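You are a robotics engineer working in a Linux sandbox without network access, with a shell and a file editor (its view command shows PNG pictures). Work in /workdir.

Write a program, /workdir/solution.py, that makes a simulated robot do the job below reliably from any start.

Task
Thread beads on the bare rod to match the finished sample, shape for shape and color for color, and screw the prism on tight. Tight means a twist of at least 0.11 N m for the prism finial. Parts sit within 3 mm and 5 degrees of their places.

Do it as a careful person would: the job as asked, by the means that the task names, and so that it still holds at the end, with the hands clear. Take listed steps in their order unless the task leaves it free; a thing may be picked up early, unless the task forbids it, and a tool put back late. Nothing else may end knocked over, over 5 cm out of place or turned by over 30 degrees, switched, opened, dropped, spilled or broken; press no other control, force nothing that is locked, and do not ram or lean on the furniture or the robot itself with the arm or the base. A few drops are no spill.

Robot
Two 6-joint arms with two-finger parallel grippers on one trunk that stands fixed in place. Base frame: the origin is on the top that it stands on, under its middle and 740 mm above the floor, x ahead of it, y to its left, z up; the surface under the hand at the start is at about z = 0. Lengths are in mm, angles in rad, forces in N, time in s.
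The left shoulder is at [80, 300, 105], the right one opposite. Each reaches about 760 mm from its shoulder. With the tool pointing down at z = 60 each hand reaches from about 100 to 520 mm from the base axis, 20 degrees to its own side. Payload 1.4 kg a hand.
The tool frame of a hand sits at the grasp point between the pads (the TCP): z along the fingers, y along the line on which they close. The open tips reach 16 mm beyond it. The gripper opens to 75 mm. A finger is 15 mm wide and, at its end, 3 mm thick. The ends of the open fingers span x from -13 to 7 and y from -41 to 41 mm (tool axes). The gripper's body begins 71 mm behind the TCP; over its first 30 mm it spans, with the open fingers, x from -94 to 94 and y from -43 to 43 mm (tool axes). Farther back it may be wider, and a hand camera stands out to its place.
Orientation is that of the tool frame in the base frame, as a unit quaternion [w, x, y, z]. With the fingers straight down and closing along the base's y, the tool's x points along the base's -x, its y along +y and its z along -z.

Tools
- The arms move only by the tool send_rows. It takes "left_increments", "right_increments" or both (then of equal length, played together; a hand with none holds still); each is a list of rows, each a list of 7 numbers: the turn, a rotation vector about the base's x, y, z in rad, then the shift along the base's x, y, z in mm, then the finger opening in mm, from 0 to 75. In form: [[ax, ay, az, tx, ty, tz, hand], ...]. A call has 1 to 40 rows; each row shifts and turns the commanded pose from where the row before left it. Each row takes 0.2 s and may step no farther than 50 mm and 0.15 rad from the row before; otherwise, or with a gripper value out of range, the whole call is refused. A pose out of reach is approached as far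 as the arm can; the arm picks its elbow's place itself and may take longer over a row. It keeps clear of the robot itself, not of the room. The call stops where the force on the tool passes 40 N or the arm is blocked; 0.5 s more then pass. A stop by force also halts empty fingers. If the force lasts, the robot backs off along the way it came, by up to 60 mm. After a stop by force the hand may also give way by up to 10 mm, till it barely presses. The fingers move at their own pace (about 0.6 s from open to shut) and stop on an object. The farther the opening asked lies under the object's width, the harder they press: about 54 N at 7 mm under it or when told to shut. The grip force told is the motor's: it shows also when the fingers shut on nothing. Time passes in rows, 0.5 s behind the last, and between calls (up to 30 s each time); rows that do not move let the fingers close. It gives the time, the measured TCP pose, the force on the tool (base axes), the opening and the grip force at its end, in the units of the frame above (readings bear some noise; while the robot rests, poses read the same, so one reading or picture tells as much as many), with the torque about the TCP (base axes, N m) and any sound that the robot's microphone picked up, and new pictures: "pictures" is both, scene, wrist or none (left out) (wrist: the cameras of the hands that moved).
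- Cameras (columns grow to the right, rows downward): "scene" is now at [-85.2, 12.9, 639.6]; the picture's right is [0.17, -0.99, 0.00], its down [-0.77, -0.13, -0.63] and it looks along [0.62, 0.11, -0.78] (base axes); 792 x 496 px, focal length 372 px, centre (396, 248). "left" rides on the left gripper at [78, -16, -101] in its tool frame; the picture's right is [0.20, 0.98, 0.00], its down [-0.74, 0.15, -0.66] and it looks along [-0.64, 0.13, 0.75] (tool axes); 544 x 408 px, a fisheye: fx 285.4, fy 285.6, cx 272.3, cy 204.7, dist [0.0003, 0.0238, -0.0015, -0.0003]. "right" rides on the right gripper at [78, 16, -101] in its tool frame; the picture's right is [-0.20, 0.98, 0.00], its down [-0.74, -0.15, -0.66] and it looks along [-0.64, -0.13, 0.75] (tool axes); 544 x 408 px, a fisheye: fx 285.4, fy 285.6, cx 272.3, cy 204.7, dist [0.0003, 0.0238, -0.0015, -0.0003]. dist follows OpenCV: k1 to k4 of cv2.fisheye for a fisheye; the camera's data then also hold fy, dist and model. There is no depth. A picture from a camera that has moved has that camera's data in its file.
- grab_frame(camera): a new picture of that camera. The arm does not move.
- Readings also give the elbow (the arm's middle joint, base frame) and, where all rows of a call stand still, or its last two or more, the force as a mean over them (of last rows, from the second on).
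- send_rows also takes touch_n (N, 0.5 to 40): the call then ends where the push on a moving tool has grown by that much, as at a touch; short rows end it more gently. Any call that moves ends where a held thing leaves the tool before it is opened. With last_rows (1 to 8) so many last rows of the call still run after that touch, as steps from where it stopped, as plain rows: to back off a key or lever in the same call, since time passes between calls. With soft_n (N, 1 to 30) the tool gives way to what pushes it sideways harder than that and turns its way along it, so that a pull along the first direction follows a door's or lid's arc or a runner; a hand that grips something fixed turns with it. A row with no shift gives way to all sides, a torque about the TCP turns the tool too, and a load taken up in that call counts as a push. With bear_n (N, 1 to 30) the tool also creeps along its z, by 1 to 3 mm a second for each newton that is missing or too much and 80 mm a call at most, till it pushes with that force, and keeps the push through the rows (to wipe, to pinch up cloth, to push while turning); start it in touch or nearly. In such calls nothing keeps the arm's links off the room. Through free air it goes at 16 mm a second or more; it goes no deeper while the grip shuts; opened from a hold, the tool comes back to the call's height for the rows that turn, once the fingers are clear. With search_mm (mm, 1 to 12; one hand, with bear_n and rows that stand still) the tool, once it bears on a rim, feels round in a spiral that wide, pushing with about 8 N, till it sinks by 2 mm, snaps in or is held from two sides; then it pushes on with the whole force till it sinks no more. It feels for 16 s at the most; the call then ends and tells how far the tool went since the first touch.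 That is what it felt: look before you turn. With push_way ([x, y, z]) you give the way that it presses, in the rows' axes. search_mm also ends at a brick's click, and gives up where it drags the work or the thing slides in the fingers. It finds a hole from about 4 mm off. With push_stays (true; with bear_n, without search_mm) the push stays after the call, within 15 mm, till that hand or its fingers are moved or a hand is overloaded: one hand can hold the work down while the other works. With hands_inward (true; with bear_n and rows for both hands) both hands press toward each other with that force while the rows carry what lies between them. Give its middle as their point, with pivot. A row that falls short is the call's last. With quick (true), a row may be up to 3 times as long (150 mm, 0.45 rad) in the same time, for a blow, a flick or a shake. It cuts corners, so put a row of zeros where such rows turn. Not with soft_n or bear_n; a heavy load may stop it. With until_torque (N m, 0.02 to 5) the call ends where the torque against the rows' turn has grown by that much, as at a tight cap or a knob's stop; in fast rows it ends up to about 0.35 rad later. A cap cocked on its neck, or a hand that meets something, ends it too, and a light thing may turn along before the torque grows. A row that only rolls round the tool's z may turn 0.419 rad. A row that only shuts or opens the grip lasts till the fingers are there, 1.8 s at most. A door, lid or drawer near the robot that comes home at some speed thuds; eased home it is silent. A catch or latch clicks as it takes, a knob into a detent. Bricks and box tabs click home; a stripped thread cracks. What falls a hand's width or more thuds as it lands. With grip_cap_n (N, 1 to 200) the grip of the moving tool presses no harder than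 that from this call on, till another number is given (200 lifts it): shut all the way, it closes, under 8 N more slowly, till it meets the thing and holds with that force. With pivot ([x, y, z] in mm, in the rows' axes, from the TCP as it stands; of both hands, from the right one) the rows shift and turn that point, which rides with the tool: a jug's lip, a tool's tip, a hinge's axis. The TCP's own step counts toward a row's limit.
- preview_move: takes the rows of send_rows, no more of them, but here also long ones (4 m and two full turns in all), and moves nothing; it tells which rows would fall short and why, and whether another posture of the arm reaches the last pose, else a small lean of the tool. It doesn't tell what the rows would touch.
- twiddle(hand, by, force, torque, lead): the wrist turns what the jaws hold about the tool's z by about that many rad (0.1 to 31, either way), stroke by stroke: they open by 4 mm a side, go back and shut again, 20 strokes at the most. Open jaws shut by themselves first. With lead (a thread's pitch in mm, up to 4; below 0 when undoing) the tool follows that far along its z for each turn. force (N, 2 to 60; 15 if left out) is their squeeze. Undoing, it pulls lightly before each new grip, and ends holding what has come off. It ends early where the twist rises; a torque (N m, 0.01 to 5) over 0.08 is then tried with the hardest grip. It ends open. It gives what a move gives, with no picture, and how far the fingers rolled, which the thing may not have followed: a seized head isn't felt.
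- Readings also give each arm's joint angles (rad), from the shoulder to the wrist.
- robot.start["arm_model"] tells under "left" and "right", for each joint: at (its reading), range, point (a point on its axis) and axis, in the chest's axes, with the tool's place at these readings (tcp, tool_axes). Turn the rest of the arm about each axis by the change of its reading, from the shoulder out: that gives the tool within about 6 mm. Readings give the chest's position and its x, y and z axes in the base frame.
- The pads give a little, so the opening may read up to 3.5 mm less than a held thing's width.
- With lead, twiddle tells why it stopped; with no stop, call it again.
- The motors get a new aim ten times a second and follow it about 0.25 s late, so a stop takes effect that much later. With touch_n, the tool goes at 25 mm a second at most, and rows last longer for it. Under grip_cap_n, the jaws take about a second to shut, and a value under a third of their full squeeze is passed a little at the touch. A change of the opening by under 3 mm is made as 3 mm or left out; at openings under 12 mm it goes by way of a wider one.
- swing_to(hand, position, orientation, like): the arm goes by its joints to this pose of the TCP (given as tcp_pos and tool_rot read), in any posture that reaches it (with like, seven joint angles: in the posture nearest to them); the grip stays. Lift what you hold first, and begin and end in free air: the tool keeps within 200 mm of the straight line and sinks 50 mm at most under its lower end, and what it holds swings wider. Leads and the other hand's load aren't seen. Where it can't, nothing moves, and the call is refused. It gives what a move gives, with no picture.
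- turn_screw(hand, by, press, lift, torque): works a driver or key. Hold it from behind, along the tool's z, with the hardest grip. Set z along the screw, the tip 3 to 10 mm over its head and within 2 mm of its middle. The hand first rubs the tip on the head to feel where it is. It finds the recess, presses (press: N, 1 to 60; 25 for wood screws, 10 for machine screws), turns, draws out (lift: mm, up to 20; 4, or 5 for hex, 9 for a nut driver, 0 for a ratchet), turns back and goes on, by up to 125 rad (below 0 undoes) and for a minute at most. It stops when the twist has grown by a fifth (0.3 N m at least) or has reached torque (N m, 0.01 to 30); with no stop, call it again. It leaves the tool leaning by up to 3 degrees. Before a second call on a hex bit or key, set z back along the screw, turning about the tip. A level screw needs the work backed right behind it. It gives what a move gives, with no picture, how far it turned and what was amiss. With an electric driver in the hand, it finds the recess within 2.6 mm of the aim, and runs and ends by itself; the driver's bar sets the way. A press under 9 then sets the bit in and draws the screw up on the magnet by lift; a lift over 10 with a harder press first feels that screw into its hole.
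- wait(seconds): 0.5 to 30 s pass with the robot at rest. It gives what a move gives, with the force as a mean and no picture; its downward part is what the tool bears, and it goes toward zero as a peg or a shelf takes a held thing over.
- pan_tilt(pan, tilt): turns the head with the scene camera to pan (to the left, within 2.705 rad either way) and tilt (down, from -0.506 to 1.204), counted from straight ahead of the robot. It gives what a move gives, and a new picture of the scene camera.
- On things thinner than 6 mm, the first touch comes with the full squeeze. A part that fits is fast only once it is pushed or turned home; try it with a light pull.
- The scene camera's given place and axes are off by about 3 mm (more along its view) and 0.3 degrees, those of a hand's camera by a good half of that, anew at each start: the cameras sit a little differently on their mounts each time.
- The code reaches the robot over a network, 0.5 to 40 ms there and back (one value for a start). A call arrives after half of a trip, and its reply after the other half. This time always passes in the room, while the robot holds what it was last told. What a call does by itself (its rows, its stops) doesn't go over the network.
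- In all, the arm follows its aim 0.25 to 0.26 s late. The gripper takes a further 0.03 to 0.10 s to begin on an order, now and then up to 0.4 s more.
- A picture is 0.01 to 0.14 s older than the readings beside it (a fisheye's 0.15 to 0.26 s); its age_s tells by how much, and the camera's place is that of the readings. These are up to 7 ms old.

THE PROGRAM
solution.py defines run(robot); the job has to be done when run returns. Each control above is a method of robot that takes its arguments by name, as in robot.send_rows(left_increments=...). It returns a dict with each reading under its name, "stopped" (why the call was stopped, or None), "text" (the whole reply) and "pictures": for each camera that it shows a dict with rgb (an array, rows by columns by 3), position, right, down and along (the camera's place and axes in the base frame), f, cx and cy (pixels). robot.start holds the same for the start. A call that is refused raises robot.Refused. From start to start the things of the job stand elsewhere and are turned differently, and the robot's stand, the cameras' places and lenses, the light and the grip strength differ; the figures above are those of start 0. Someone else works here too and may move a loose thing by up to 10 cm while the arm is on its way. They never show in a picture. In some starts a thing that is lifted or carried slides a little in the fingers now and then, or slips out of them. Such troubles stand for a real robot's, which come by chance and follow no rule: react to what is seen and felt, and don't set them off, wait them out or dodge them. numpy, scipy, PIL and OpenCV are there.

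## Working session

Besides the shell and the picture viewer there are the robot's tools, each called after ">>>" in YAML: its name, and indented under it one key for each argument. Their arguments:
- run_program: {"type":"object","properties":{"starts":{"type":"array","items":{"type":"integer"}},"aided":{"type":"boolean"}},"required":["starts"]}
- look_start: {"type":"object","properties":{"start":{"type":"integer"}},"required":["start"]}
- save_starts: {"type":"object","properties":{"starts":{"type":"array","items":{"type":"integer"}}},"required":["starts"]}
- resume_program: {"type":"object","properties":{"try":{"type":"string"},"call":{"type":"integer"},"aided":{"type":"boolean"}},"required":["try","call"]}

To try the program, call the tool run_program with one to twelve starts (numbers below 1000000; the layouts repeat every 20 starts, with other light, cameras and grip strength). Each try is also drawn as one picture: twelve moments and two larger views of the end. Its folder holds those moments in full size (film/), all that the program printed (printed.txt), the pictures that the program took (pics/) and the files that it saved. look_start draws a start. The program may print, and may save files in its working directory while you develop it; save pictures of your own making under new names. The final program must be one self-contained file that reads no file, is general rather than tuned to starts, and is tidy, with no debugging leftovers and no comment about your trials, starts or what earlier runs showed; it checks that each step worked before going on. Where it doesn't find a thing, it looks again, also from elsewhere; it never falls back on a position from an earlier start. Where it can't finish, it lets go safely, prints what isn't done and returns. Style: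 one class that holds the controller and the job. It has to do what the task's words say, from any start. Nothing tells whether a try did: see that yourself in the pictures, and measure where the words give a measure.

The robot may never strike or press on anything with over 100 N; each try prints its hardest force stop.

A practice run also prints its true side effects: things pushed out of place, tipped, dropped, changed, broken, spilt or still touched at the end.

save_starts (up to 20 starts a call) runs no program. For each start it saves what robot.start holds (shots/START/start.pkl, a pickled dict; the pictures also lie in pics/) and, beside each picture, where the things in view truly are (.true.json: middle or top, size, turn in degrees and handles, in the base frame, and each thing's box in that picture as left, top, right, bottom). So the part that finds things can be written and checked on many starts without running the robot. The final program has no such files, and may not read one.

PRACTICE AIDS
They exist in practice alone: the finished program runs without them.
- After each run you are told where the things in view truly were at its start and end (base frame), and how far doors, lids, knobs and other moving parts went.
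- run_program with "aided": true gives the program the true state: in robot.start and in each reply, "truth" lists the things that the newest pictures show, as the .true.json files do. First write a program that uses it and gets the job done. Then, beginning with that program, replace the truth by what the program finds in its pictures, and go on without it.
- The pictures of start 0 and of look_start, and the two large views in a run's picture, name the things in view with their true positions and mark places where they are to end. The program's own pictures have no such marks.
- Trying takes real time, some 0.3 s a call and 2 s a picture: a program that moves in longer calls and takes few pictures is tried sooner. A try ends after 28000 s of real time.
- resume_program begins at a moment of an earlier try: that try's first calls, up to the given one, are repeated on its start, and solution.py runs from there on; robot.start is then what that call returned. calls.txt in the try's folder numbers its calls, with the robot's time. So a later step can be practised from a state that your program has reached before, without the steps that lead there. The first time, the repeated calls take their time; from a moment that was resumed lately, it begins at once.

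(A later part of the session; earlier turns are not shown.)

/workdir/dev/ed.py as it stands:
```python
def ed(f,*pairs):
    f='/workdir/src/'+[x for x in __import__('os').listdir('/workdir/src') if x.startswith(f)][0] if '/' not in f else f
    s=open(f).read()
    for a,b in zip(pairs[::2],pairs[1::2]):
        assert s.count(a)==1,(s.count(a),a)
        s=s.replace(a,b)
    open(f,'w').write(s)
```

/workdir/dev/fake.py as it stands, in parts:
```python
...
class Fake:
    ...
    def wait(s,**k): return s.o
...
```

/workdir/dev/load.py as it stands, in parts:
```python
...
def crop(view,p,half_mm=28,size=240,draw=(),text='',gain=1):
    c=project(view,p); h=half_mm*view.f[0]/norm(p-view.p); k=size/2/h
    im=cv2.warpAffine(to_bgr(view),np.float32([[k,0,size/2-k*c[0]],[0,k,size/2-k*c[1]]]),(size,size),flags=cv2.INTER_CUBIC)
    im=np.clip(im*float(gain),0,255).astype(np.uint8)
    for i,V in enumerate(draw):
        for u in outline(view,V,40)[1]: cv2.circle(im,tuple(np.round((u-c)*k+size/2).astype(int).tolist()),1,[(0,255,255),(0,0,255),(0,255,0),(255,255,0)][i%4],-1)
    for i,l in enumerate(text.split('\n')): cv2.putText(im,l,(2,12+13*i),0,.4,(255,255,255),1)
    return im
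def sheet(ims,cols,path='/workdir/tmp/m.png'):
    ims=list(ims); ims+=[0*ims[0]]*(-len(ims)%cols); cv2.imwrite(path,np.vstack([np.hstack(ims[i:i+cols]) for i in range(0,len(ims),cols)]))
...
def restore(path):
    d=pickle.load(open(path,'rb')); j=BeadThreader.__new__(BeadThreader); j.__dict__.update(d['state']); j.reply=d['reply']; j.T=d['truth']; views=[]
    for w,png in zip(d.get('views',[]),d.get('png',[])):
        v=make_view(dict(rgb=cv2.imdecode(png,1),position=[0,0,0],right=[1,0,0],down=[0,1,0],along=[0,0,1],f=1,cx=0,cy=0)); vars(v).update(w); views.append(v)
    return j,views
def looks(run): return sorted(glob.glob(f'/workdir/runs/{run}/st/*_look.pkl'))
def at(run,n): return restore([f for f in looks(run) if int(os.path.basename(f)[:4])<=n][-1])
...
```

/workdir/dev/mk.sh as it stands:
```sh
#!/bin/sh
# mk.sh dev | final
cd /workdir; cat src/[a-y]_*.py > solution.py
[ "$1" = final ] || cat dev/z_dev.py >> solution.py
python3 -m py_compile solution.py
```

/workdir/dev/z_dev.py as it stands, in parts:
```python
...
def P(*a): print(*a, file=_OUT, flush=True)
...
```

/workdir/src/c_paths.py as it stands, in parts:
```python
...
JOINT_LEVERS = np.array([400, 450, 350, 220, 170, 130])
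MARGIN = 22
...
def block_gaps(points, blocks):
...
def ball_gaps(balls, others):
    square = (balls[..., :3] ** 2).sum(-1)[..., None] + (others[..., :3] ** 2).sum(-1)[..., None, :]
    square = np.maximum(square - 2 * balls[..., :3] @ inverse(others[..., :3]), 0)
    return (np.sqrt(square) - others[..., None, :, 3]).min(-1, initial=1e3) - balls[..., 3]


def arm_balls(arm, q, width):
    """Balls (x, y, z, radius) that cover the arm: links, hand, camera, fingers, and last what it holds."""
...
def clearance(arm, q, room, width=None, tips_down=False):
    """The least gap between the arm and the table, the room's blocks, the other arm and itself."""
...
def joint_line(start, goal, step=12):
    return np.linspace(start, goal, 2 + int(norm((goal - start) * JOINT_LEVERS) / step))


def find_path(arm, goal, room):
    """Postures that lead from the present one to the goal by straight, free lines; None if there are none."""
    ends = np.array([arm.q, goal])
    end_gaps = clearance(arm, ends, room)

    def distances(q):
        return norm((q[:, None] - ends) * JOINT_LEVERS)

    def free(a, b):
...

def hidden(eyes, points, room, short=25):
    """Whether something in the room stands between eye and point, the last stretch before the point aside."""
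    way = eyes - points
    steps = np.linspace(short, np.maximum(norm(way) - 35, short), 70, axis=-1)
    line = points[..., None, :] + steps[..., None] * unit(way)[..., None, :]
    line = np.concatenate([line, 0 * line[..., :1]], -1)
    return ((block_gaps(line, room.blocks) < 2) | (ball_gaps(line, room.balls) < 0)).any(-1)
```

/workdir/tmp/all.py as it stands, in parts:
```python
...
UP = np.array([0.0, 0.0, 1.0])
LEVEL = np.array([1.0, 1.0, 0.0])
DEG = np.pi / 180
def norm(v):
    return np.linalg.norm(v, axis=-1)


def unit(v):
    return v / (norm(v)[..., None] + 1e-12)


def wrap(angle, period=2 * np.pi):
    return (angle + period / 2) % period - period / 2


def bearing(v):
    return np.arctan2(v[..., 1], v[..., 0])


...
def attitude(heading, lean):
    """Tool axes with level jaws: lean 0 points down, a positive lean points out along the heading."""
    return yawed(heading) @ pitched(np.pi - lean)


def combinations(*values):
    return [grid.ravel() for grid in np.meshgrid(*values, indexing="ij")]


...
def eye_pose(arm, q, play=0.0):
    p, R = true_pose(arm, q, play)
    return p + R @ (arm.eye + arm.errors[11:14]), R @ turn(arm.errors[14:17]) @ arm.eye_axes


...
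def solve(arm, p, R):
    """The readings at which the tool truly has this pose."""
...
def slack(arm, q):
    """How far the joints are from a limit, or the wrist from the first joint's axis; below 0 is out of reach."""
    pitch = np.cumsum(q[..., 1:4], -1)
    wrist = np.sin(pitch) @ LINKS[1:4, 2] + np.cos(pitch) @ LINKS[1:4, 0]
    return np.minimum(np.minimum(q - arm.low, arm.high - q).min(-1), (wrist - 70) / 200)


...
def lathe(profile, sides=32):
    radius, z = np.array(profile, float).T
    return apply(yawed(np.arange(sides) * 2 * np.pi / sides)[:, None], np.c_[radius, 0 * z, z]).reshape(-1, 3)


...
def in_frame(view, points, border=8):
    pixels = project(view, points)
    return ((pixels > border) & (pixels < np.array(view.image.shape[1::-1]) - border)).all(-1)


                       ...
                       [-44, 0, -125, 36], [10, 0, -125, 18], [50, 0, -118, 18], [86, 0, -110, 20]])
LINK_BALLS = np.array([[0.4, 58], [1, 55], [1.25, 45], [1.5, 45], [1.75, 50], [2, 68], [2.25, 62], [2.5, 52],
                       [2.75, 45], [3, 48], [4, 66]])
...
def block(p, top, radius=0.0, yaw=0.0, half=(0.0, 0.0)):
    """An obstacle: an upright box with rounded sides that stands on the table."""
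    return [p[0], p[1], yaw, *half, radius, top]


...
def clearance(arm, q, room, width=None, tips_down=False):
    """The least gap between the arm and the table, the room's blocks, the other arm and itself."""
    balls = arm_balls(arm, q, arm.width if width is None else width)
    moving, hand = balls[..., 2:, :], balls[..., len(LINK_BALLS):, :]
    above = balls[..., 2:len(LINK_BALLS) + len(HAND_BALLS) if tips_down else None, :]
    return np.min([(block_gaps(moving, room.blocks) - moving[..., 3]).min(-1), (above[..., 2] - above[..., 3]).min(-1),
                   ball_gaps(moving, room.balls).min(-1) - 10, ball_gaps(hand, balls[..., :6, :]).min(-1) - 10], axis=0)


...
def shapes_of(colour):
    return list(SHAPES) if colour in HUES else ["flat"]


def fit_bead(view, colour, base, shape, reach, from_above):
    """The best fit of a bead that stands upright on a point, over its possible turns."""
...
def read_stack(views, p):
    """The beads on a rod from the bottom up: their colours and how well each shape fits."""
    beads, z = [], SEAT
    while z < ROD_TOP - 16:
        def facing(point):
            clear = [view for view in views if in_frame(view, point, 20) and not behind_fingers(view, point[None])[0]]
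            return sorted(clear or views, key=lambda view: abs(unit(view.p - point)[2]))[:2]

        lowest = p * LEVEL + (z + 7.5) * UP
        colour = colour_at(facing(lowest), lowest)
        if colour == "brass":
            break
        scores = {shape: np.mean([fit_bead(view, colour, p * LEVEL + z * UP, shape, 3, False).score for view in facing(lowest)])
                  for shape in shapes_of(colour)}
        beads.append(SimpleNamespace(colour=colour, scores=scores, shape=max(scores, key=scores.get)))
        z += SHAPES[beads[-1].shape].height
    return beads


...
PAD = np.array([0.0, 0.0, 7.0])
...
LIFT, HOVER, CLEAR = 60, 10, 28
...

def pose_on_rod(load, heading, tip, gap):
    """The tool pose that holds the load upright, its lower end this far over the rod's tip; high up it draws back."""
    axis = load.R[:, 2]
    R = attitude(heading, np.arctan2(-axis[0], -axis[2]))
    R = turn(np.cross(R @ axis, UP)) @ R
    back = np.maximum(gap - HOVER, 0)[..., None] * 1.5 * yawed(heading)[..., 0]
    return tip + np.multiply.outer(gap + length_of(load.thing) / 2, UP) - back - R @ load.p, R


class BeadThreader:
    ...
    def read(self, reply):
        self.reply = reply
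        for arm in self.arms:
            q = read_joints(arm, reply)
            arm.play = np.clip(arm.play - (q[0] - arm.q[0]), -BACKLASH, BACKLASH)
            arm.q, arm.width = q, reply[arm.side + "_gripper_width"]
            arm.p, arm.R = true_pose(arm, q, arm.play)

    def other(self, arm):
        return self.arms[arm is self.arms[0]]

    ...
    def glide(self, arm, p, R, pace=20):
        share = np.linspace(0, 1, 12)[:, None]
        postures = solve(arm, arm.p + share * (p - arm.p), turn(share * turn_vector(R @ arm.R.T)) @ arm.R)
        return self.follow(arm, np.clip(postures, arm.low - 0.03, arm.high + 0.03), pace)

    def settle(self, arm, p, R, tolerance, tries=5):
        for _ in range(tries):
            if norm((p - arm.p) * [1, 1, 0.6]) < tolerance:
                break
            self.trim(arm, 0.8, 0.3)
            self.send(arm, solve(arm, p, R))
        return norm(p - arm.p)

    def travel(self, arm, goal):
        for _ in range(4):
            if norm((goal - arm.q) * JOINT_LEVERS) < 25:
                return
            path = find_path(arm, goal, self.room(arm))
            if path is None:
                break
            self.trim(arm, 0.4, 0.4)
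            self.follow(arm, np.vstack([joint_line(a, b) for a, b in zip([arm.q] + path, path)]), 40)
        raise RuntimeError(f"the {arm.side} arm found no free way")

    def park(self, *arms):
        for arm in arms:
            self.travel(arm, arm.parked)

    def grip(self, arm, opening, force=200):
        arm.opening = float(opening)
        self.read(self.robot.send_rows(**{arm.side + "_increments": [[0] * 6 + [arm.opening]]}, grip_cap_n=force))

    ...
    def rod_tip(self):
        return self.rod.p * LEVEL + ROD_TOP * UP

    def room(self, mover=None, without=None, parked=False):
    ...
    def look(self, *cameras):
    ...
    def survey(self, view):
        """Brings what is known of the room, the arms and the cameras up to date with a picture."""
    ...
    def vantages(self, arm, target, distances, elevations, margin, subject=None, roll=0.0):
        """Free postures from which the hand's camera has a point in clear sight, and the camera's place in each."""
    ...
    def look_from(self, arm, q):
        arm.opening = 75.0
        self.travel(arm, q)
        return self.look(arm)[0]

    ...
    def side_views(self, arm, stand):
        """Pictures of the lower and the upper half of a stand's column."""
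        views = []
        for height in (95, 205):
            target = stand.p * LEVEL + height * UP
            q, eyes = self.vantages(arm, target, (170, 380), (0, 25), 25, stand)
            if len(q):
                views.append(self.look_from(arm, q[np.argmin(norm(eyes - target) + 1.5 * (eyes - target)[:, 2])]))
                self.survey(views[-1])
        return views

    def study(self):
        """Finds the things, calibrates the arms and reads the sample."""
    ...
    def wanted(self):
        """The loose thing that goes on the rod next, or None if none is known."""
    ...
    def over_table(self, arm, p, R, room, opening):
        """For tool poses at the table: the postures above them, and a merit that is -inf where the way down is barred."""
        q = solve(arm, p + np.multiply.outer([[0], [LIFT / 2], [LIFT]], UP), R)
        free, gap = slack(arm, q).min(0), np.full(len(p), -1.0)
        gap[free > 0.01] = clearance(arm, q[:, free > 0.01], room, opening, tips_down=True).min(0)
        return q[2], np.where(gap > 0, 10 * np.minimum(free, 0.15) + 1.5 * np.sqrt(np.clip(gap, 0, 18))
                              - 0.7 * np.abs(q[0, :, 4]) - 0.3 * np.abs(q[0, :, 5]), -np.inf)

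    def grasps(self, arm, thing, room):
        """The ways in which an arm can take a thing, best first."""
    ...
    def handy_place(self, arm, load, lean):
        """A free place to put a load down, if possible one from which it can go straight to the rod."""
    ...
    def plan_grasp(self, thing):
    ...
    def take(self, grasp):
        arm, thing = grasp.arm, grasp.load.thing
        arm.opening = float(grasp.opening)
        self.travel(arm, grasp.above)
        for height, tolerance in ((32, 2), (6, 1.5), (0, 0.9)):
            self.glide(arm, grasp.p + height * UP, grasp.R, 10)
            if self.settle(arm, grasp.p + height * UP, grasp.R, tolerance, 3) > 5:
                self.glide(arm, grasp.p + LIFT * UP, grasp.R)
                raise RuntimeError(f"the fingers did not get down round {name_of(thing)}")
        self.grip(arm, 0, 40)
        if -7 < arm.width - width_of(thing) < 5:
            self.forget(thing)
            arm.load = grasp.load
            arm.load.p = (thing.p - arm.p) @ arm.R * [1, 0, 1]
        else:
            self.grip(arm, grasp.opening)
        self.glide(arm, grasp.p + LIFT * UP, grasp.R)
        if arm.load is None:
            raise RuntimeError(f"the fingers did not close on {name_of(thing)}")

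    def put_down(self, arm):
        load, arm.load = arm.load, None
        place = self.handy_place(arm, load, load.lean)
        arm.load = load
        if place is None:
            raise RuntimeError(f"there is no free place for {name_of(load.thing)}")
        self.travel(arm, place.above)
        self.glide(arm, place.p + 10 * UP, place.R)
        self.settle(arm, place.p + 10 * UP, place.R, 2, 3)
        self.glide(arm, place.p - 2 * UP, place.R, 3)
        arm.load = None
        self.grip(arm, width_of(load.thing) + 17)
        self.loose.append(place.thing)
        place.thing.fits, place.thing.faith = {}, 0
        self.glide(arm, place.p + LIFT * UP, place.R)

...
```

```bash
cd /workdir && python3 - <<'E'
exec(open('dev/ed.py').read())
s=open('src/c_paths.py').read()
a=s.index('def find_path'); b=s.index('def hidden')
s=s[:a]+'''def find_path(arm, goal, room, random):
    """Postures from the present one to the goal with free, straight lines between them; None if none are found."""
    ends = np.array([arm.q, goal])
    end_gaps, least_slack = clearance(arm, ends, room), min(0, *slack(arm, ends)) - 0.05

    def advance(a, b):
        q = joint_line(a, b)
        needed = np.minimum(MARGIN, (end_gaps - 3 + 0.12 * norm((q[:, None] - ends) * JOINT_LEVERS)).min(1))
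        free = (clearance(arm, q, room) >= needed) & (slack(arm, q) > least_slack)
        return b if free.all() else q[max(0, np.argmin(free) - 2)]

    def grow(tree, target):
        branch = tree[np.argmin(norm(([branch[-1] for branch in tree] - target) * JOINT_LEVERS))]
        tree.append(branch + [advance(branch[-1], target)])
        return tree[-1][-1]

    trees = [[[arm.q]], [[goal]]]
    for attempt in range(800):
        target = ends.T @ random.dirichlet([0.5, 0.5]) + min(1, attempt / 20) * random.normal([0, -0.3, -0.2, -0.3, 0, 0], 0.5)
        reached = grow(trees[attempt % 2], target if attempt else goal)
        if grow(trees[1 - attempt % 2], reached) is reached:
            break
    else:
        return None
    corners = trees[0][-1] + trees[1][-1][::-1]
    path, rest = [arm.q], [q for a, b in zip(corners, corners[1:]) for q in joint_line(a, b, 100)[1:]]
    while rest:
        far = next((i for i in range(len(rest))[::-1] if advance(path[-1], rest[i]) is rest[i]), 0)
        path, rest = path + [rest[far]], rest[far + 1:]
    return path


'''+s[b:]
open('src/c_paths.py','w').write(s)
ed('f_','find_path(arm, goal, self.room(arm))','find_path(arm, goal, self.room(arm), self.random)','zip([arm.q] + path, path)','zip(path, path[1:])',
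'for height in (95, 205):','for height in (60, 140, 220):','Pictures of the lower and the upper half of a stand\'s column.','Pictures of a stand\'s column from the side, at three heights.')
ed('d_','''        scores = {shape: np.mean([fit_bead(view, colour, p * LEVEL + z * UP, shape, 3, False).score for view in facing(lowest)])
                  for shape in shapes_of(colour)}
''','''        scores = {shape: np.mean([fit_bead(view, cue, p * LEVEL + z * UP, shape, 3, False).score
                                  for view in facing(lowest) for cue in (colour, None)]) for shape in shapes_of(colour)}
''')
E
cat > tmp/v2.py <<'E'
exec(open('dev/load.py').read())
L=pickle.load(open('runs/017_start0/log.pkl','rb'))
j,_=at('017_start0',108)
for i in range(108,116): j.read(L[i][2])
a=j.arms[0]; tip=j.rod_tip(); holder=j.arms[1]
q,eyes=j.vantages(a,tip,(170,400),(2,18),25,j.rod)
along = unit((eyes - tip) * LEVEL) @ unit((eye_pose(holder, holder.q)[0] - tip) * LEVEL)
for i in np.argsort(norm(eyes - tip) + 300 * (along - 0.15) ** 2)[:8]:
    t0=time.time(); p=find_path(a,q[i],j.room(a),j.random); print(eyes[i],round(time.time()-t0,1),p and (len(p),norm(np.diff(p,axis=0)*JOINT_LEVERS).sum().round(),norm((p[0]-p[-1])*JOINT_LEVERS).round()))
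j,_=at('017_start1',237); t=j.wanted(); c=t.p; print(c,np.array(j.clutter).round()[:, [0,1,3,4]].tolist())
for a in j.arms:
    h,l=combinations(bearing(t.R[:,0])+(np.arange(4)+.5)*np.pi/2,np.array([-30,-15,0,15,30,42])*DEG); R=attitude(h,l); p=c-R@PAD; p[:,2]=17
    q=solve(a,p,R); room=j.room(a,t,parked=True); B=arm_balls(a,q,39)
    for i in range(len(h)):
        if slack(a,q[i])>0: print(round(wrap(h[i]-bearing(c-a.base))/DEG),round(l[i]/DEG),q[i],slack(a,q[i]).round(2),clearance(a,q[i],room,39,True).round(),(block_gaps(B[i,2:],room.blocks)-B[i,2:,3]).min().round(),ball_gaps(B[i,11:],B[i,:6]).min().round(),ball_gaps(B[i],room.balls).min().round())
    print(len(j.grasps(a,t,room)))
    for g in j.grasps(a,t,room)[:3]: print(g.lean/DEG,g.merit,j.handy_place(a,g.load,g.lean))
E
python3 tmp/v2.py
```

```text
[ 81.99 166.6  284.13] 0.1 (3, np.float64(1132.0), np.float64(1116.0))
[ 60.39 150.17 289.63] 0.1 (3, np.float64(1192.0), np.float64(1143.0))
[ 68.73 161.04 298.12] 0.1 (4, np.float64(1152.0), np.float64(1117.0))
[ 59.21 156.09 272.17] 0.1 (3, np.float64(1324.0), np.float64(1235.0))
[112.63 187.75 279.19] 0.1 (4, np.float64(1010.0), np.float64(1005.0))
[ 53.92 145.4  306.17] 0.1 (4, np.float64(1197.0), np.float64(1156.0))
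[ 66.66 167.35 297.81] 0.0 (3, np.float64(1155.0), np.float64(1151.0))
[ 53.73 153.83 280.76] 0.1 (4, np.float64(1197.0), np.float64(1162.0))
[170.83 270.21  11.  ] [[415.0, -525.0, 15.0, 15.0], [454.0, -525.0, 15.0, 18.0], [340.0, -462.0, 24.0, 18.0], [397.0, -471.0, 33.0, 33.0], [448.0, -471.0, 33.0, 12.0], [340.0, -414.0, 18.0, 18.0], [397.0, -417.0, 15.0, 33.0], [445.0, -417.0, 15.0, 9.0], [559.0, 393.0, 33.0, 15.0], [613.0, 396.0, 30.0, 33.0], [670.0, 399.0, 27.0, 18.0], [549.0, 465.0, 11.0, 34.0], [625.0, 465.0, 33.0, 21.0], [670.0, 465.0, 33.0, 18.0], [556.0, 519.0, 23.0, 11.0], [613.0, 519.0, 15.0, 33.0], [670.0, 519.0, 15.0, 18.0]]
61 -30 [ 0.3   0.06  2.45  1.04  0.2  -0.58] 0.25 5.0 11.0 15.0 450.0
61 -15 [ 0.19 -0.23  2.54  0.98  0.1  -0.72] 0.16 1.0 12.0 11.0 428.0
61 0 [ 0.01 -0.51  2.63  0.96 -0.04 -0.92] 0.07 -17.0 14.0 -7.0 438.0
61 15 [-0.31 -0.72  2.68  0.99 -0.27 -1.23] 0.02 -32.0 15.0 -22.0 413.0
-119 15 [-0.27 -0.6   2.64  1.17  0.2   1.95] 0.06 -40.0 13.0 -30.0 450.0
-29 -30 [-0.56  0.16  2.33  1.1  -0.14  0.06] 0.37 -21.0 -11.0 -11.0 396.0
-29 -15 [-0.51 -0.13  2.46  0.99 -0.1   0.12] 0.24 -29.0 5.0 -19.0 412.0
-29 0 [-0.43 -0.44  2.59  0.92 -0.03  0.21] 0.11 -47.0 16.0 -37.0 428.0
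0
-33 30 [1.43 1.15 0.49 1.02 0.27 0.46] 0.04 -22.0 16.0 182.0 -12.0
-33 42 [1.47 0.87 1.09 0.52 0.4  0.43] 0.43 -16.0 17.0 237.0 -6.0
57 42 [ 1.25  1.17  0.49  1.06 -0.68 -1.1 ] 0.04 -4.0 -4.0 194.0 26.0
-123 -30 [ 1.18  1.11  0.73  1.05 -0.51  1.9 ] 0.12 -11.0 -11.0 196.0 35.0
0
```

```bash
cd /workdir && cat > tmp/v2.py <<'E'
exec(open('dev/load.py').read())
c=[]
for run in('017_start0','017_start1','017_start13'):
    for f in looks(run)[8:70]:
        d=pickle.load(open(f,'rb'))
        for k,w in enumerate(d['views']):
            if w['camera'].side=='scene': continue
            for i,a in enumerate(d['state']['arms']):
                b=a.base+[0,0,60]; loc=unit(b-w['p'])@w['R']
                if loc[2]>0.75 and -0.5<loc[1]<0.1 and a.side!=w['camera'].side: c.append((norm(b-w['p']),f,k,i))
c.sort(); ims=[]
S=lathe([(np.sin(t),np.cos(t)) for t in np.linspace(0,np.pi,15)])
for dist,f,k,i in c[:7]:
    j,V=restore(f); a=j.arms[i]; B=arm_balls(a,a.q,75)
    ims.append(crop(V[k],a.base+[0,0,70],130,450,[b[:3]+S*b[3] for b in B[:4]],f'{dist:.0f}',gain=1.7))
j,V=at('017_start1',237); a=j.arms[0]; B=arm_balls(a,a.q,75); ims.append(crop(V[0],a.base+[0,0,70],180,450,[b[:3]+S*b[3] for b in B[:4]],gain=1.7))
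sheet(ims,4)
E
python3 tmp/v2.py
```

```text
(no output)
```

View /workdir/tmp/m.png

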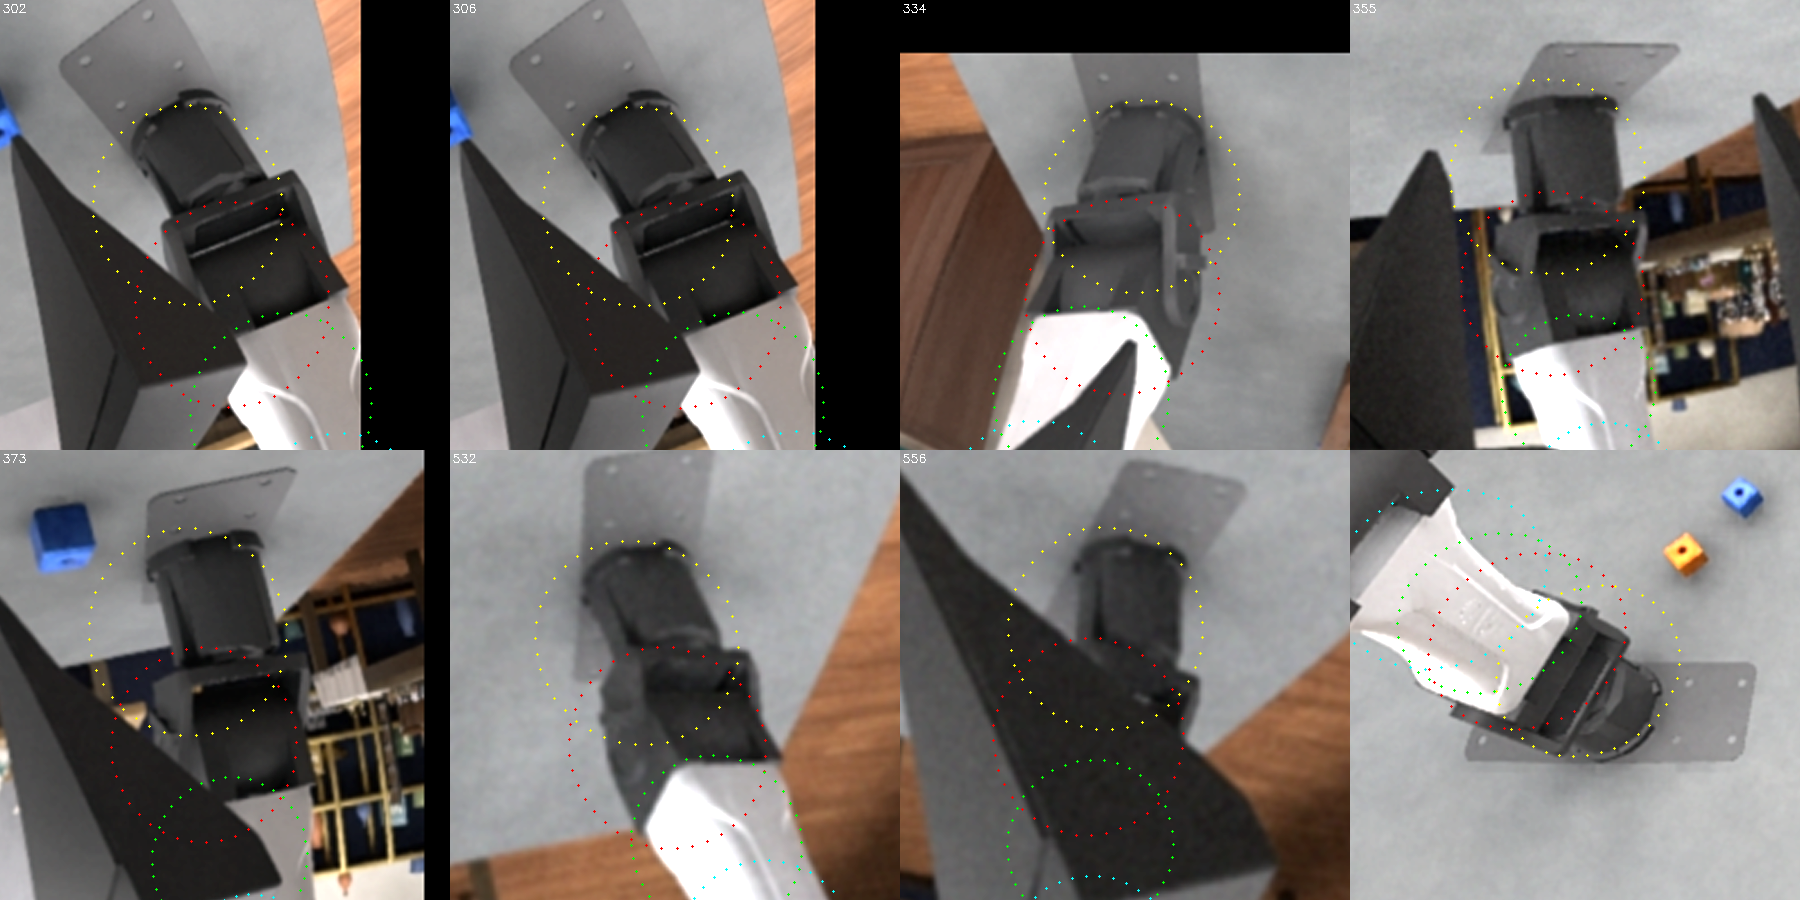

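```bash
cd /workdir && python3 - <<'E'
exec(open('dev/ed.py').read())
ed('c_','[[0.4, 58], [1, 55],','[[0.3, 48], [1, 55],','ball_gaps(moving, room.balls).min(-1) - 10, ball_gaps(hand, balls[..., :6, :]).min(-1) - 10]','ball_gaps(moving, room.balls).min(-1) - 8, ball_gaps(hand, balls[..., :6, :]).min(-1)]')
ed('f_','def pose_on_rod(','''def raised(p, R, height):
    """The tool pose on the way up from this one, which runs between straight up and straight back."""
    return p + np.asarray(height)[..., None] * unit(UP - R[..., 2]), R


def pose_on_rod(''')
ed('g_','q = solve(arm, p + np.multiply.outer([[0], [LIFT / 2], [LIFT]], UP), R)','q = solve(arm, *raised(p, R, [[0], [LIFT / 2], [LIFT]]))',
'''            self.glide(arm, grasp.p + height * UP, grasp.R, 10)
            if self.settle(arm, grasp.p + height * UP, grasp.R, tolerance, 3) > 5:
                self.glide(arm, grasp.p + LIFT * UP, grasp.R)
''','''            self.glide(arm, *raised(grasp.p, grasp.R, height), 10)
            if self.settle(arm, *raised(grasp.p, grasp.R, height), tolerance, 3) > 5:
                self.glide(arm, *raised(grasp.p, grasp.R, LIFT))
''','''            self.grip(arm, grasp.opening)
        self.glide(arm, grasp.p + LIFT * UP, grasp.R)
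''','''            self.grip(arm, grasp.opening)
        self.glide(arm, *raised(grasp.p, grasp.R, LIFT))
''','self.glide(arm, place.p + LIFT * UP, place.R)','self.glide(arm, *raised(place.p, place.R, LIFT))')
E
cat > tmp/v2.py <<'E'
exec(open('dev/load.py').read())
j,V=at('017_start13',106); print(j.T['flat onyx bead'], j.T['prism finial'])
L=pickle.load(open('runs/017_start13/log.pkl','rb'))
for i in(81,82): print({k:v for k,v in L[i][2].items() if k.startswith('right') or k in('t','stopped')})
print(np.array(L[82][1]['right_increments']))
ims=[]
for f in looks('017_start13')[23:45]:
    j,(v,)=restore(f); p=np.array([195,72,17.])
    if in_frame(v,p,20): ims.append(crop(v,p,45,240,gain=1.3))
sheet(ims,6)
E
python3 tmp/v2.py
```

```text
[{'name': 'flat onyx bead', 'centre': [198.0, 72.0, 17.0], 'size': [37.0, 37.0, 14.0], 'yaw': -111.0, 'tilt': 90, 'foot_top_z': [-7.0, 41.0]}] [{'name': 'prism finial', 'centre': [130.0, -163.0, 17.0], 'size': [34.0, 34.0, 60.0], 'yaw': -85.0, 'tilt': 90, 'foot_top_z': [0.0, 34.0]}]
{'stopped': None, 't': 158.9, 'right_tcp_pos': [183.3, 47.0, 75.1], 'right_tool_rot': [0.295, -0.505, 0.785, 0.204], 'right_force': [0.7, -0.6, -1.3], 'right_wrist_torque': [0.01, 0.02, 0.02], 'right_gripper_width': 33.8, 'right_grasp_force': 36.9, 'right_joint angles': [1.239, -0.065, 0.0, 2.22, 0.253, 1.614, 0.08], 'right_elbow': [61.1, -297.1, 368.1], "right joints allow a turn about the tool's z of": [1.92, -2.094]}
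{'stopped': 'stopped in row 6 (right hand): the held thing left the tool; the commanded pose is now the measured one', 't': 161.8, 'right_tcp_pos': [232.5, 67.8, 193.5], 'right_tool_rot': [0.31, -0.437, 0.799, 0.272], 'right_force': [-0.4, -0.8, 0.2], 'right_wrist_torque': [0.0, 0.02, -0.01], 'right_gripper_width': 0.0, 'right_grasp_force': 42.6, 'right_joint angles': [1.075, -0.061, 0.0, 1.808, 0.548, 1.463, 0.124], 'right_elbow': [62.0, -296.0, 369.1], "right joints allow a turn about the tool's z of": [1.92, -2.269]}
[[  0.     0.01  -0.01   3.28   1.65   2.19   0.  ]
 [  0.02   0.01  -0.01   7.12   5.59  15.78   0.  ]
 [  0.03   0.02  -0.02  10.63   6.57  24.25   0.  ]
 [  0.04   0.02  -0.02  13.8    5.4   33.22   0.  ]
 [  0.04   0.02  -0.02  12.94   1.61  33.95   0.  ]
 [  0.04   0.02  -0.02  11.64  -2.08  34.4    0.  ]
 [  0.04   0.02  -0.02   9.9   -5.64  34.54   0.  ]
 [  0.01   0.    -0.03  12.06 -10.43  26.94   0.  ]
 [ -0.07  -0.03  -0.06  21.37 -17.47   7.36   0.  ]
 [ -0.08  -0.02  -0.06  18.94 -20.37   7.02   0.  ]
 [ -0.06  -0.02  -0.04  12.46 -16.97   5.06   0.  ]
 [ -0.04  -0.01  -0.03   7.43 -12.04   3.27   0.  ]
 [ -0.02  -0.    -0.01   3.44  -6.22   1.61   0.  ]]
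```

View /workdir/tmp/m.png

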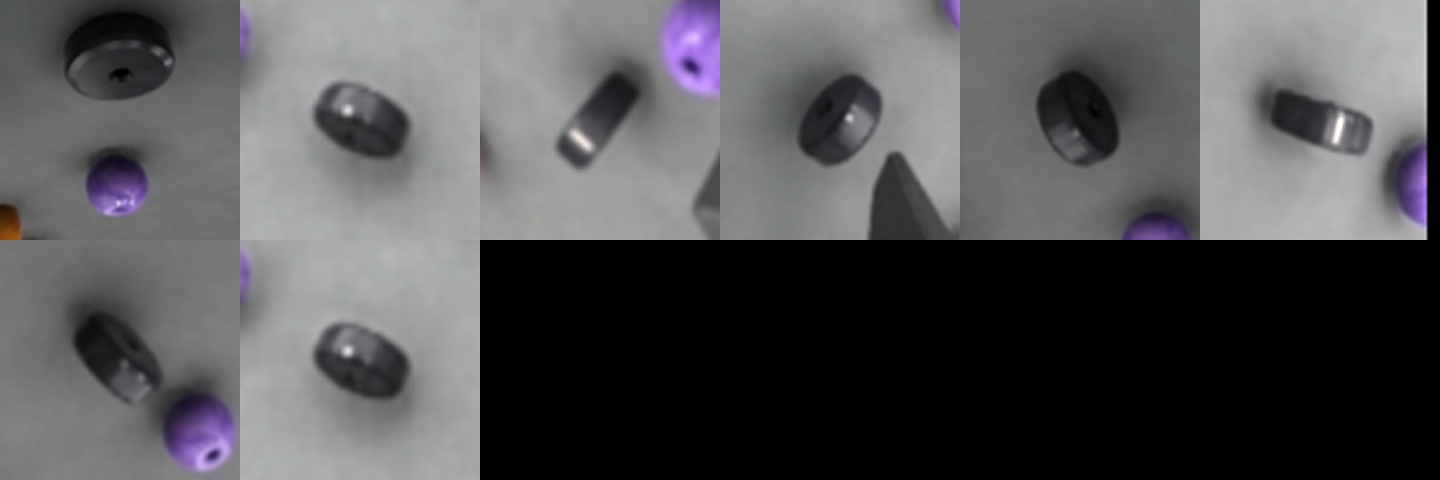

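```bash
cd /workdir && python3 - <<'E'
import pickle
L=pickle.load(open('runs/017_start13/log.pkl','rb'))
print([(i,len(o.get('truth') or [])) for i,(n,k,o) in enumerate(L) if n=='grab_frame'][::12])
E
cp dev/hooks.py dev/hooks_base.py; sed -i '/^def main/,$d' dev/hooks_base.py
cat > dev/hooks.py <<'E'
exec(open('/workdir/dev/hooks_base.py').read())
def main(r):
    j = BeadThreader(r); j.study(); rng = np.random.default_rng(int(abs(r.start['left_tcp_pos'][0] * 100)))
    NM = {'black': 'onyx', 'white': 'moonstone', 'violet': 'amethyst', 'blue': 'lapis', 'amber': 'amber', 'green': 'jade', 'pink': 'rose quartz'}
    for thing in list(j.loose):
        try:
            if not any(thing is t for t in j.loose): continue
            name = 'prism finial' if thing.kind == 'prism' else f'{thing.shape} {NM[thing.colour]} bead'
            others = [t.p for t in j.loose if t is not thing and t.colour == 'white']
            g = j.plan_grasp(thing); arm = g.arm; j.park(j.other(arm)); j.survey(j.look_from(arm, g.above)); g = j.plan_grasp(thing); arm = g.arm; j.park(j.other(arm))
            j.take(g)
            room = j.room(arm)
            for _ in range(300):
                p = rng.uniform([150, -300, 70], [480, 330, 260]); q = solve(arm, p, attitude(bearing(p - arm.base), rng.uniform(-45, 45) * DEG))
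                if block_gaps(p * LEVEL, room.blocks) > 55 and slack(arm, q) > .1 and clearance(arm, q, room) > 30: break
            j.travel(arm, q); arm.load = None; j.grip(arm, 70); j.read(r.wait(seconds=2))
            j.park(*j.arms); j.look(j.head)
            t = min(r.T[name], key=lambda t: norm(np.array(t['centre'][:2]) - p[:2])); c = np.array(t['centre'])
            P(_n(j), 'DROP', name, p, '->', c, 'roll', norm((c - p)[:2]).round(), 'tilt', t.get('tilt'), 'yaw', t['yaw'])
            j.clutter.append(block(c, 36, 25))
            seen = []
            for k in range(3):
                q, eyes = j.vantages(arm, c, (170, 260), (30, 60), 25)
                if not len(q): break
                w = unit((eyes - c) * LEVEL); i = np.argmin(np.max([w @ s for s in seen], axis=0)) if seen else 0
                seen.append(w[i]); j.look_from(arm, q[i])
                t = min(r.T[name], key=lambda t: norm(np.array(t['centre']) - c)); P(_n(j), 'VIEW', t)
        except RuntimeError as e:
            P('FAILED', e)
E
sh dev/mk.sh dev
```

```text
[(6, 16), (42, 15), (85, 14), (130, 16), (174, 16), (217, 16), (262, 16), (306, 16), (350, 16), (393, 16), (438, 16), (482, 15), (526, 14), (569, 16), (613, 16), (657, 16), (700, 16), (743, 16)]
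```

>>> run_program:
  starts: [22,27,29,38]
  aided: true

```text
start 22: the program ran to its end; ended at 618 s after 313 calls; force stops 0; side effects: stone bead tipped; stone bead was pushed out of place; stone bead was pushed out of place; stone bead was dropped, not set down; stone bead was dropped, not set down; picture: runs/018_start22/film.png
truly, at the start (base frame, mm): marble foot middle [345.0, -16.0, 132.0], turned -90.0 degrees; flat onyx bead middle [201.0, -186.0, 7.0], turned 83.0 degrees; round amethyst bead middle [145.0, 108.0, 14.0], turned -71.0 degrees; flat moonstone bead middle [273.0, -118.0, 7.0], turned 79.0 degrees; faceted lapis bead middle [253.0, 123.0, 13.0], turned 8.0 degrees; cube amber bead middle [260.0, 323.0, 11.0], turned -97.0 degrees; barrel jade bead middle [534.0, 6.0, 13.0], turned 109.0 degrees; flat moonstone bead middle [267.0, 258.0, 7.0], turned 131.0 degrees; round rose quartz bead middle [378.0, -203.0, 14.0], turned -142.0 degrees; cube lapis bead middle [166.0, 193.0, 11.0], turned -87.0 degrees; faceted amethyst bead middle [441.0, 19.0, 13.0], turned 33.0 degrees; prism finial middle [108.0, 6.0, 17.0], turned -160.0 degrees; finished sample middle [526.0, 208.0, 158.0], turned -60.0 degrees; medium ring cone middle [312.0, -405.0, 34.0], turned -90.0 degrees; barrel amber bead middle [323.0, 139.0, 13.0], turned -53.0 degrees; square post middle [392.0, -470.0, 14.0], turned 4.0 degrees
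truly, at the end (base frame, mm): 
The sample, from the bottom: the flat black bead, the round violet bead, the flat white bead, the faceted blue bead, the cube amber bead, the barrel green bead, the flat white bead, the round pink bead, the cube blue bead, the flat violet bead, the cube violet bead

start 27: the program ran to its end; ended at 557 s after 276 calls; force stops 0; side effects: stone bead tipped; stone bead tipped; stone bead was pushed out of place; stone bead was pushed out of place; stone bead was dropped, not set down; picture: runs/018_start27/film.png
truly, at the start (base frame, mm): marble foot middle [356.0, 71.0, 132.0], turned 160.0 degrees; flat onyx bead middle [290.0, -169.0, 7.0], turned -101.0 degrees; round amethyst bead middle [71.0, 161.0, 14.0], turned -165.0 degrees; flat moonstone bead middle [203.0, -82.0, 7.0], turned -5.0 degrees; cube amber bead middle [412.0, 301.0, 11.0], turned 50.0 degrees; barrel jade bead middle [360.0, -210.0, 13.0], turned 63.0 degrees; flat moonstone bead middle [215.0, 33.0, 7.0], turned 118.0 degrees; round rose quartz bead middle [235.0, 270.0, 14.0], turned 147.0 degrees; cube lapis bead middle [150.0, 169.0, 11.0], turned -175.0 degrees; faceted amethyst bead middle [92.0, 2.0, 13.0], turned 123.0 degrees; prism finial middle [80.0, 83.0, 17.0], turned -152.0 degrees; square post middle [342.0, -420.0, 14.0], turned 4.0 degrees; medium ring cone middle [262.0, -355.0, 34.0], turned -90.0 degrees; barrel amber bead middle [273.0, 189.0, 13.0], turned -53.0 degrees; bangle bar middle [422.0, -460.0, 23.0], turned -88.0 degrees; short ring cone middle [267.0, -422.0, 26.0], turned -90.0 degrees
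truly, at the end (base frame, mm): 
The sample, from the bottom: the flat black bead, the round violet bead, the flat white bead, the faceted blue bead, the cube amber bead, the barrel green bead, the flat white bead, the round pink bead, the cube blue bead, the faceted violet bead

start 29: the program ran to its end; ended at 583 s after 298 calls; force stops 0; side effects: stone bead tipped; stone bead tipped; stone bead was pushed out of place; stone bead was pushed out of place; stone bead was dropped, not set down; picture: runs/018_start29/film.png
truly, at the start (base frame, mm): marble foot middle [330.0, 19.0, 132.0], turned 82.0 degrees; flat onyx bead middle [499.0, -142.0, 7.0], turned -41.0 degrees; round amethyst bead middle [213.0, 200.0, 14.0], turned 158.0 degrees; flat moonstone bead middle [197.0, -240.0, 7.0], turned -54.0 degrees; faceted lapis bead middle [258.0, -83.0, 13.0], turned -124.0 degrees; cube amber bead middle [124.0, 177.0, 11.0], turned 121.0 degrees; barrel jade bead middle [208.0, 0.0, 13.0], turned 102.0 degrees; flat moonstone bead middle [354.0, 133.0, 7.0], turned 0.0 degrees; round rose quartz bead middle [265.0, -225.0, 14.0], turned 50.0 degrees; cube lapis bead middle [204.0, 82.0, 11.0], turned -68.0 degrees; faceted amethyst bead middle [52.0, -94.0, 13.0], turned -63.0 degrees; prism finial middle [134.0, 51.0, 17.0], turned -102.0 degrees; medium ring cone middle [262.0, -405.0, 34.0], turned -90.0 degrees; square post middle [342.0, -470.0, 14.0], turned 4.0 degrees; round jade bead middle [354.0, -118.0, 14.0], turned -154.0 degrees; barrel amber bead middle [273.0, 139.0, 13.0], turned -53.0 degrees
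truly, at the end (base frame, mm): marble foot middle [330.0, 19.0, 132.0], turned 82.0 degrees; flat onyx bead middle [143.0, -292.0, 7.0], turned 38.0 degrees; round amethyst bead middle [414.0, -181.0, 15.0], turned 179.0 degrees; flat moonstone bead middle [407.0, 151.0, 7.0], turned -6.0 degrees; faceted lapis bead middle [415.0, -318.0, 15.0], turned 138.0 degrees; cube amber bead middle [398.0, -89.0, 11.0], turned 121.0 degrees; barrel jade bead middle [55.0, -165.0, 12.0], turned -22.0 degrees; flat moonstone bead middle [341.0, 328.0, 7.0], turned 123.0 degrees; round rose quartz bead middle [261.0, -223.0, 14.0], turned 44.0 degrees; cube lapis bead middle [392.0, -201.0, 11.0], turned -76.0 degrees; faceted amethyst bead middle [338.0, 185.0, 13.0], turned 57.0 degrees; prism finial middle [310.0, 537.0, 16.0], turned 22.0 degrees; short ring cone middle [267.0, -472.0, 26.0], turned -90.0 degrees; medium ring cone middle [192.0, -440.0, 34.0], turned -90.0 degrees; square post middle [342.0, -470.0, 14.0], turned 4.0 degrees; medium ring cone middle [262.0, -405.0, 34.0], turned -90.0 degrees
The sample, from the bottom: the flat black bead, the round violet bead, the flat white bead, the faceted blue bead, the cube amber bead, the barrel green bead, the flat white bead, the round pink bead, the cube blue bead, the faceted violet bead

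start 38: the program ran to its end; ended at 575 s after 297 calls; force stops 1, the hardest at 42 N; side effects: stone bead tipped; stone bead tipped; stone bead was pushed out of place; stone bead was pushed out of place; picture: runs/018_start38/film.png
truly, at the start (base frame, mm): marble foot middle [284.0, 7.0, 132.0], turned -63.0 degrees; flat onyx bead middle [303.0, -204.0, 7.0], turned -79.0 degrees; round amethyst bead middle [503.0, 378.0, 14.0], turned 1.0 degrees; flat moonstone bead middle [151.0, 32.0, 7.0], turned 55.0 degrees; cube amber bead middle [191.0, 159.0, 11.0], turned 87.0 degrees; barrel jade bead middle [317.0, 130.0, 13.0], turned 64.0 degrees; flat moonstone bead middle [281.0, 309.0, 7.0], turned 141.0 degrees; round rose quartz bead middle [477.0, -145.0, 14.0], turned -166.0 degrees; cube lapis bead middle [377.0, 358.0, 11.0], turned -175.0 degrees; faceted amethyst bead middle [118.0, -157.0, 13.0], turned 122.0 degrees; prism finial middle [398.0, 78.0, 17.0], turned -96.0 degrees; square post middle [392.0, -370.0, 14.0], turned 4.0 degrees; medium ring cone middle [312.0, -305.0, 34.0], turned -90.0 degrees; barrel amber bead middle [323.0, 239.0, 13.0], turned -53.0 degrees; short ring cone middle [317.0, -372.0, 26.0], turned -90.0 degrees; bangle bar middle [472.0, -410.0, 23.0], turned -88.0 degrees
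truly, at the end (base frame, mm): marble foot middle [284.0, 7.0, 132.0], turned -63.0 degrees; flat onyx bead middle [305.0, -203.0, 7.0], turned -80.0 degrees; round amethyst bead middle [248.0, 254.0, 15.0], turned -161.0 degrees; flat moonstone bead middle [167.0, -103.0, 7.0], turned -25.0 degrees; faceted lapis bead middle [270.0, 294.0, 15.0], turned -38.0 degrees; cube amber bead middle [276.0, -164.0, 11.0], turned -5.0 degrees; barrel jade bead middle [122.0, 319.0, 12.0], turned 161.0 degrees; flat moonstone bead middle [171.0, -190.0, 7.0], turned -82.0 degrees; round rose quartz bead middle [187.0, 130.0, 15.0], turned -6.0 degrees; cube lapis bead middle [108.0, 292.0, 11.0], turned 89.0 degrees; faceted amethyst bead middle [298.0, 282.0, 15.0], turned 175.0 degrees; prism finial middle [405.0, 78.0, 16.0], turned -2.0 degrees; round jade bead middle [415.0, -136.0, 15.0], turned 64.0 degrees; finished sample middle [563.0, 141.0, 158.0], turned -117.0 degrees; square post middle [392.0, -370.0, 14.0], turned 4.0 degrees; short ring cone middle [317.0, -372.0, 26.0], turned -90.0 degrees
The sample, from the bottom: the flat black bead, the round violet bead, the flat white bead, the faceted blue bead, the cube amber bead, the barrel green bead, the flat white bead, the round pink bead, the cube blue bead, the faceted violet bead
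```

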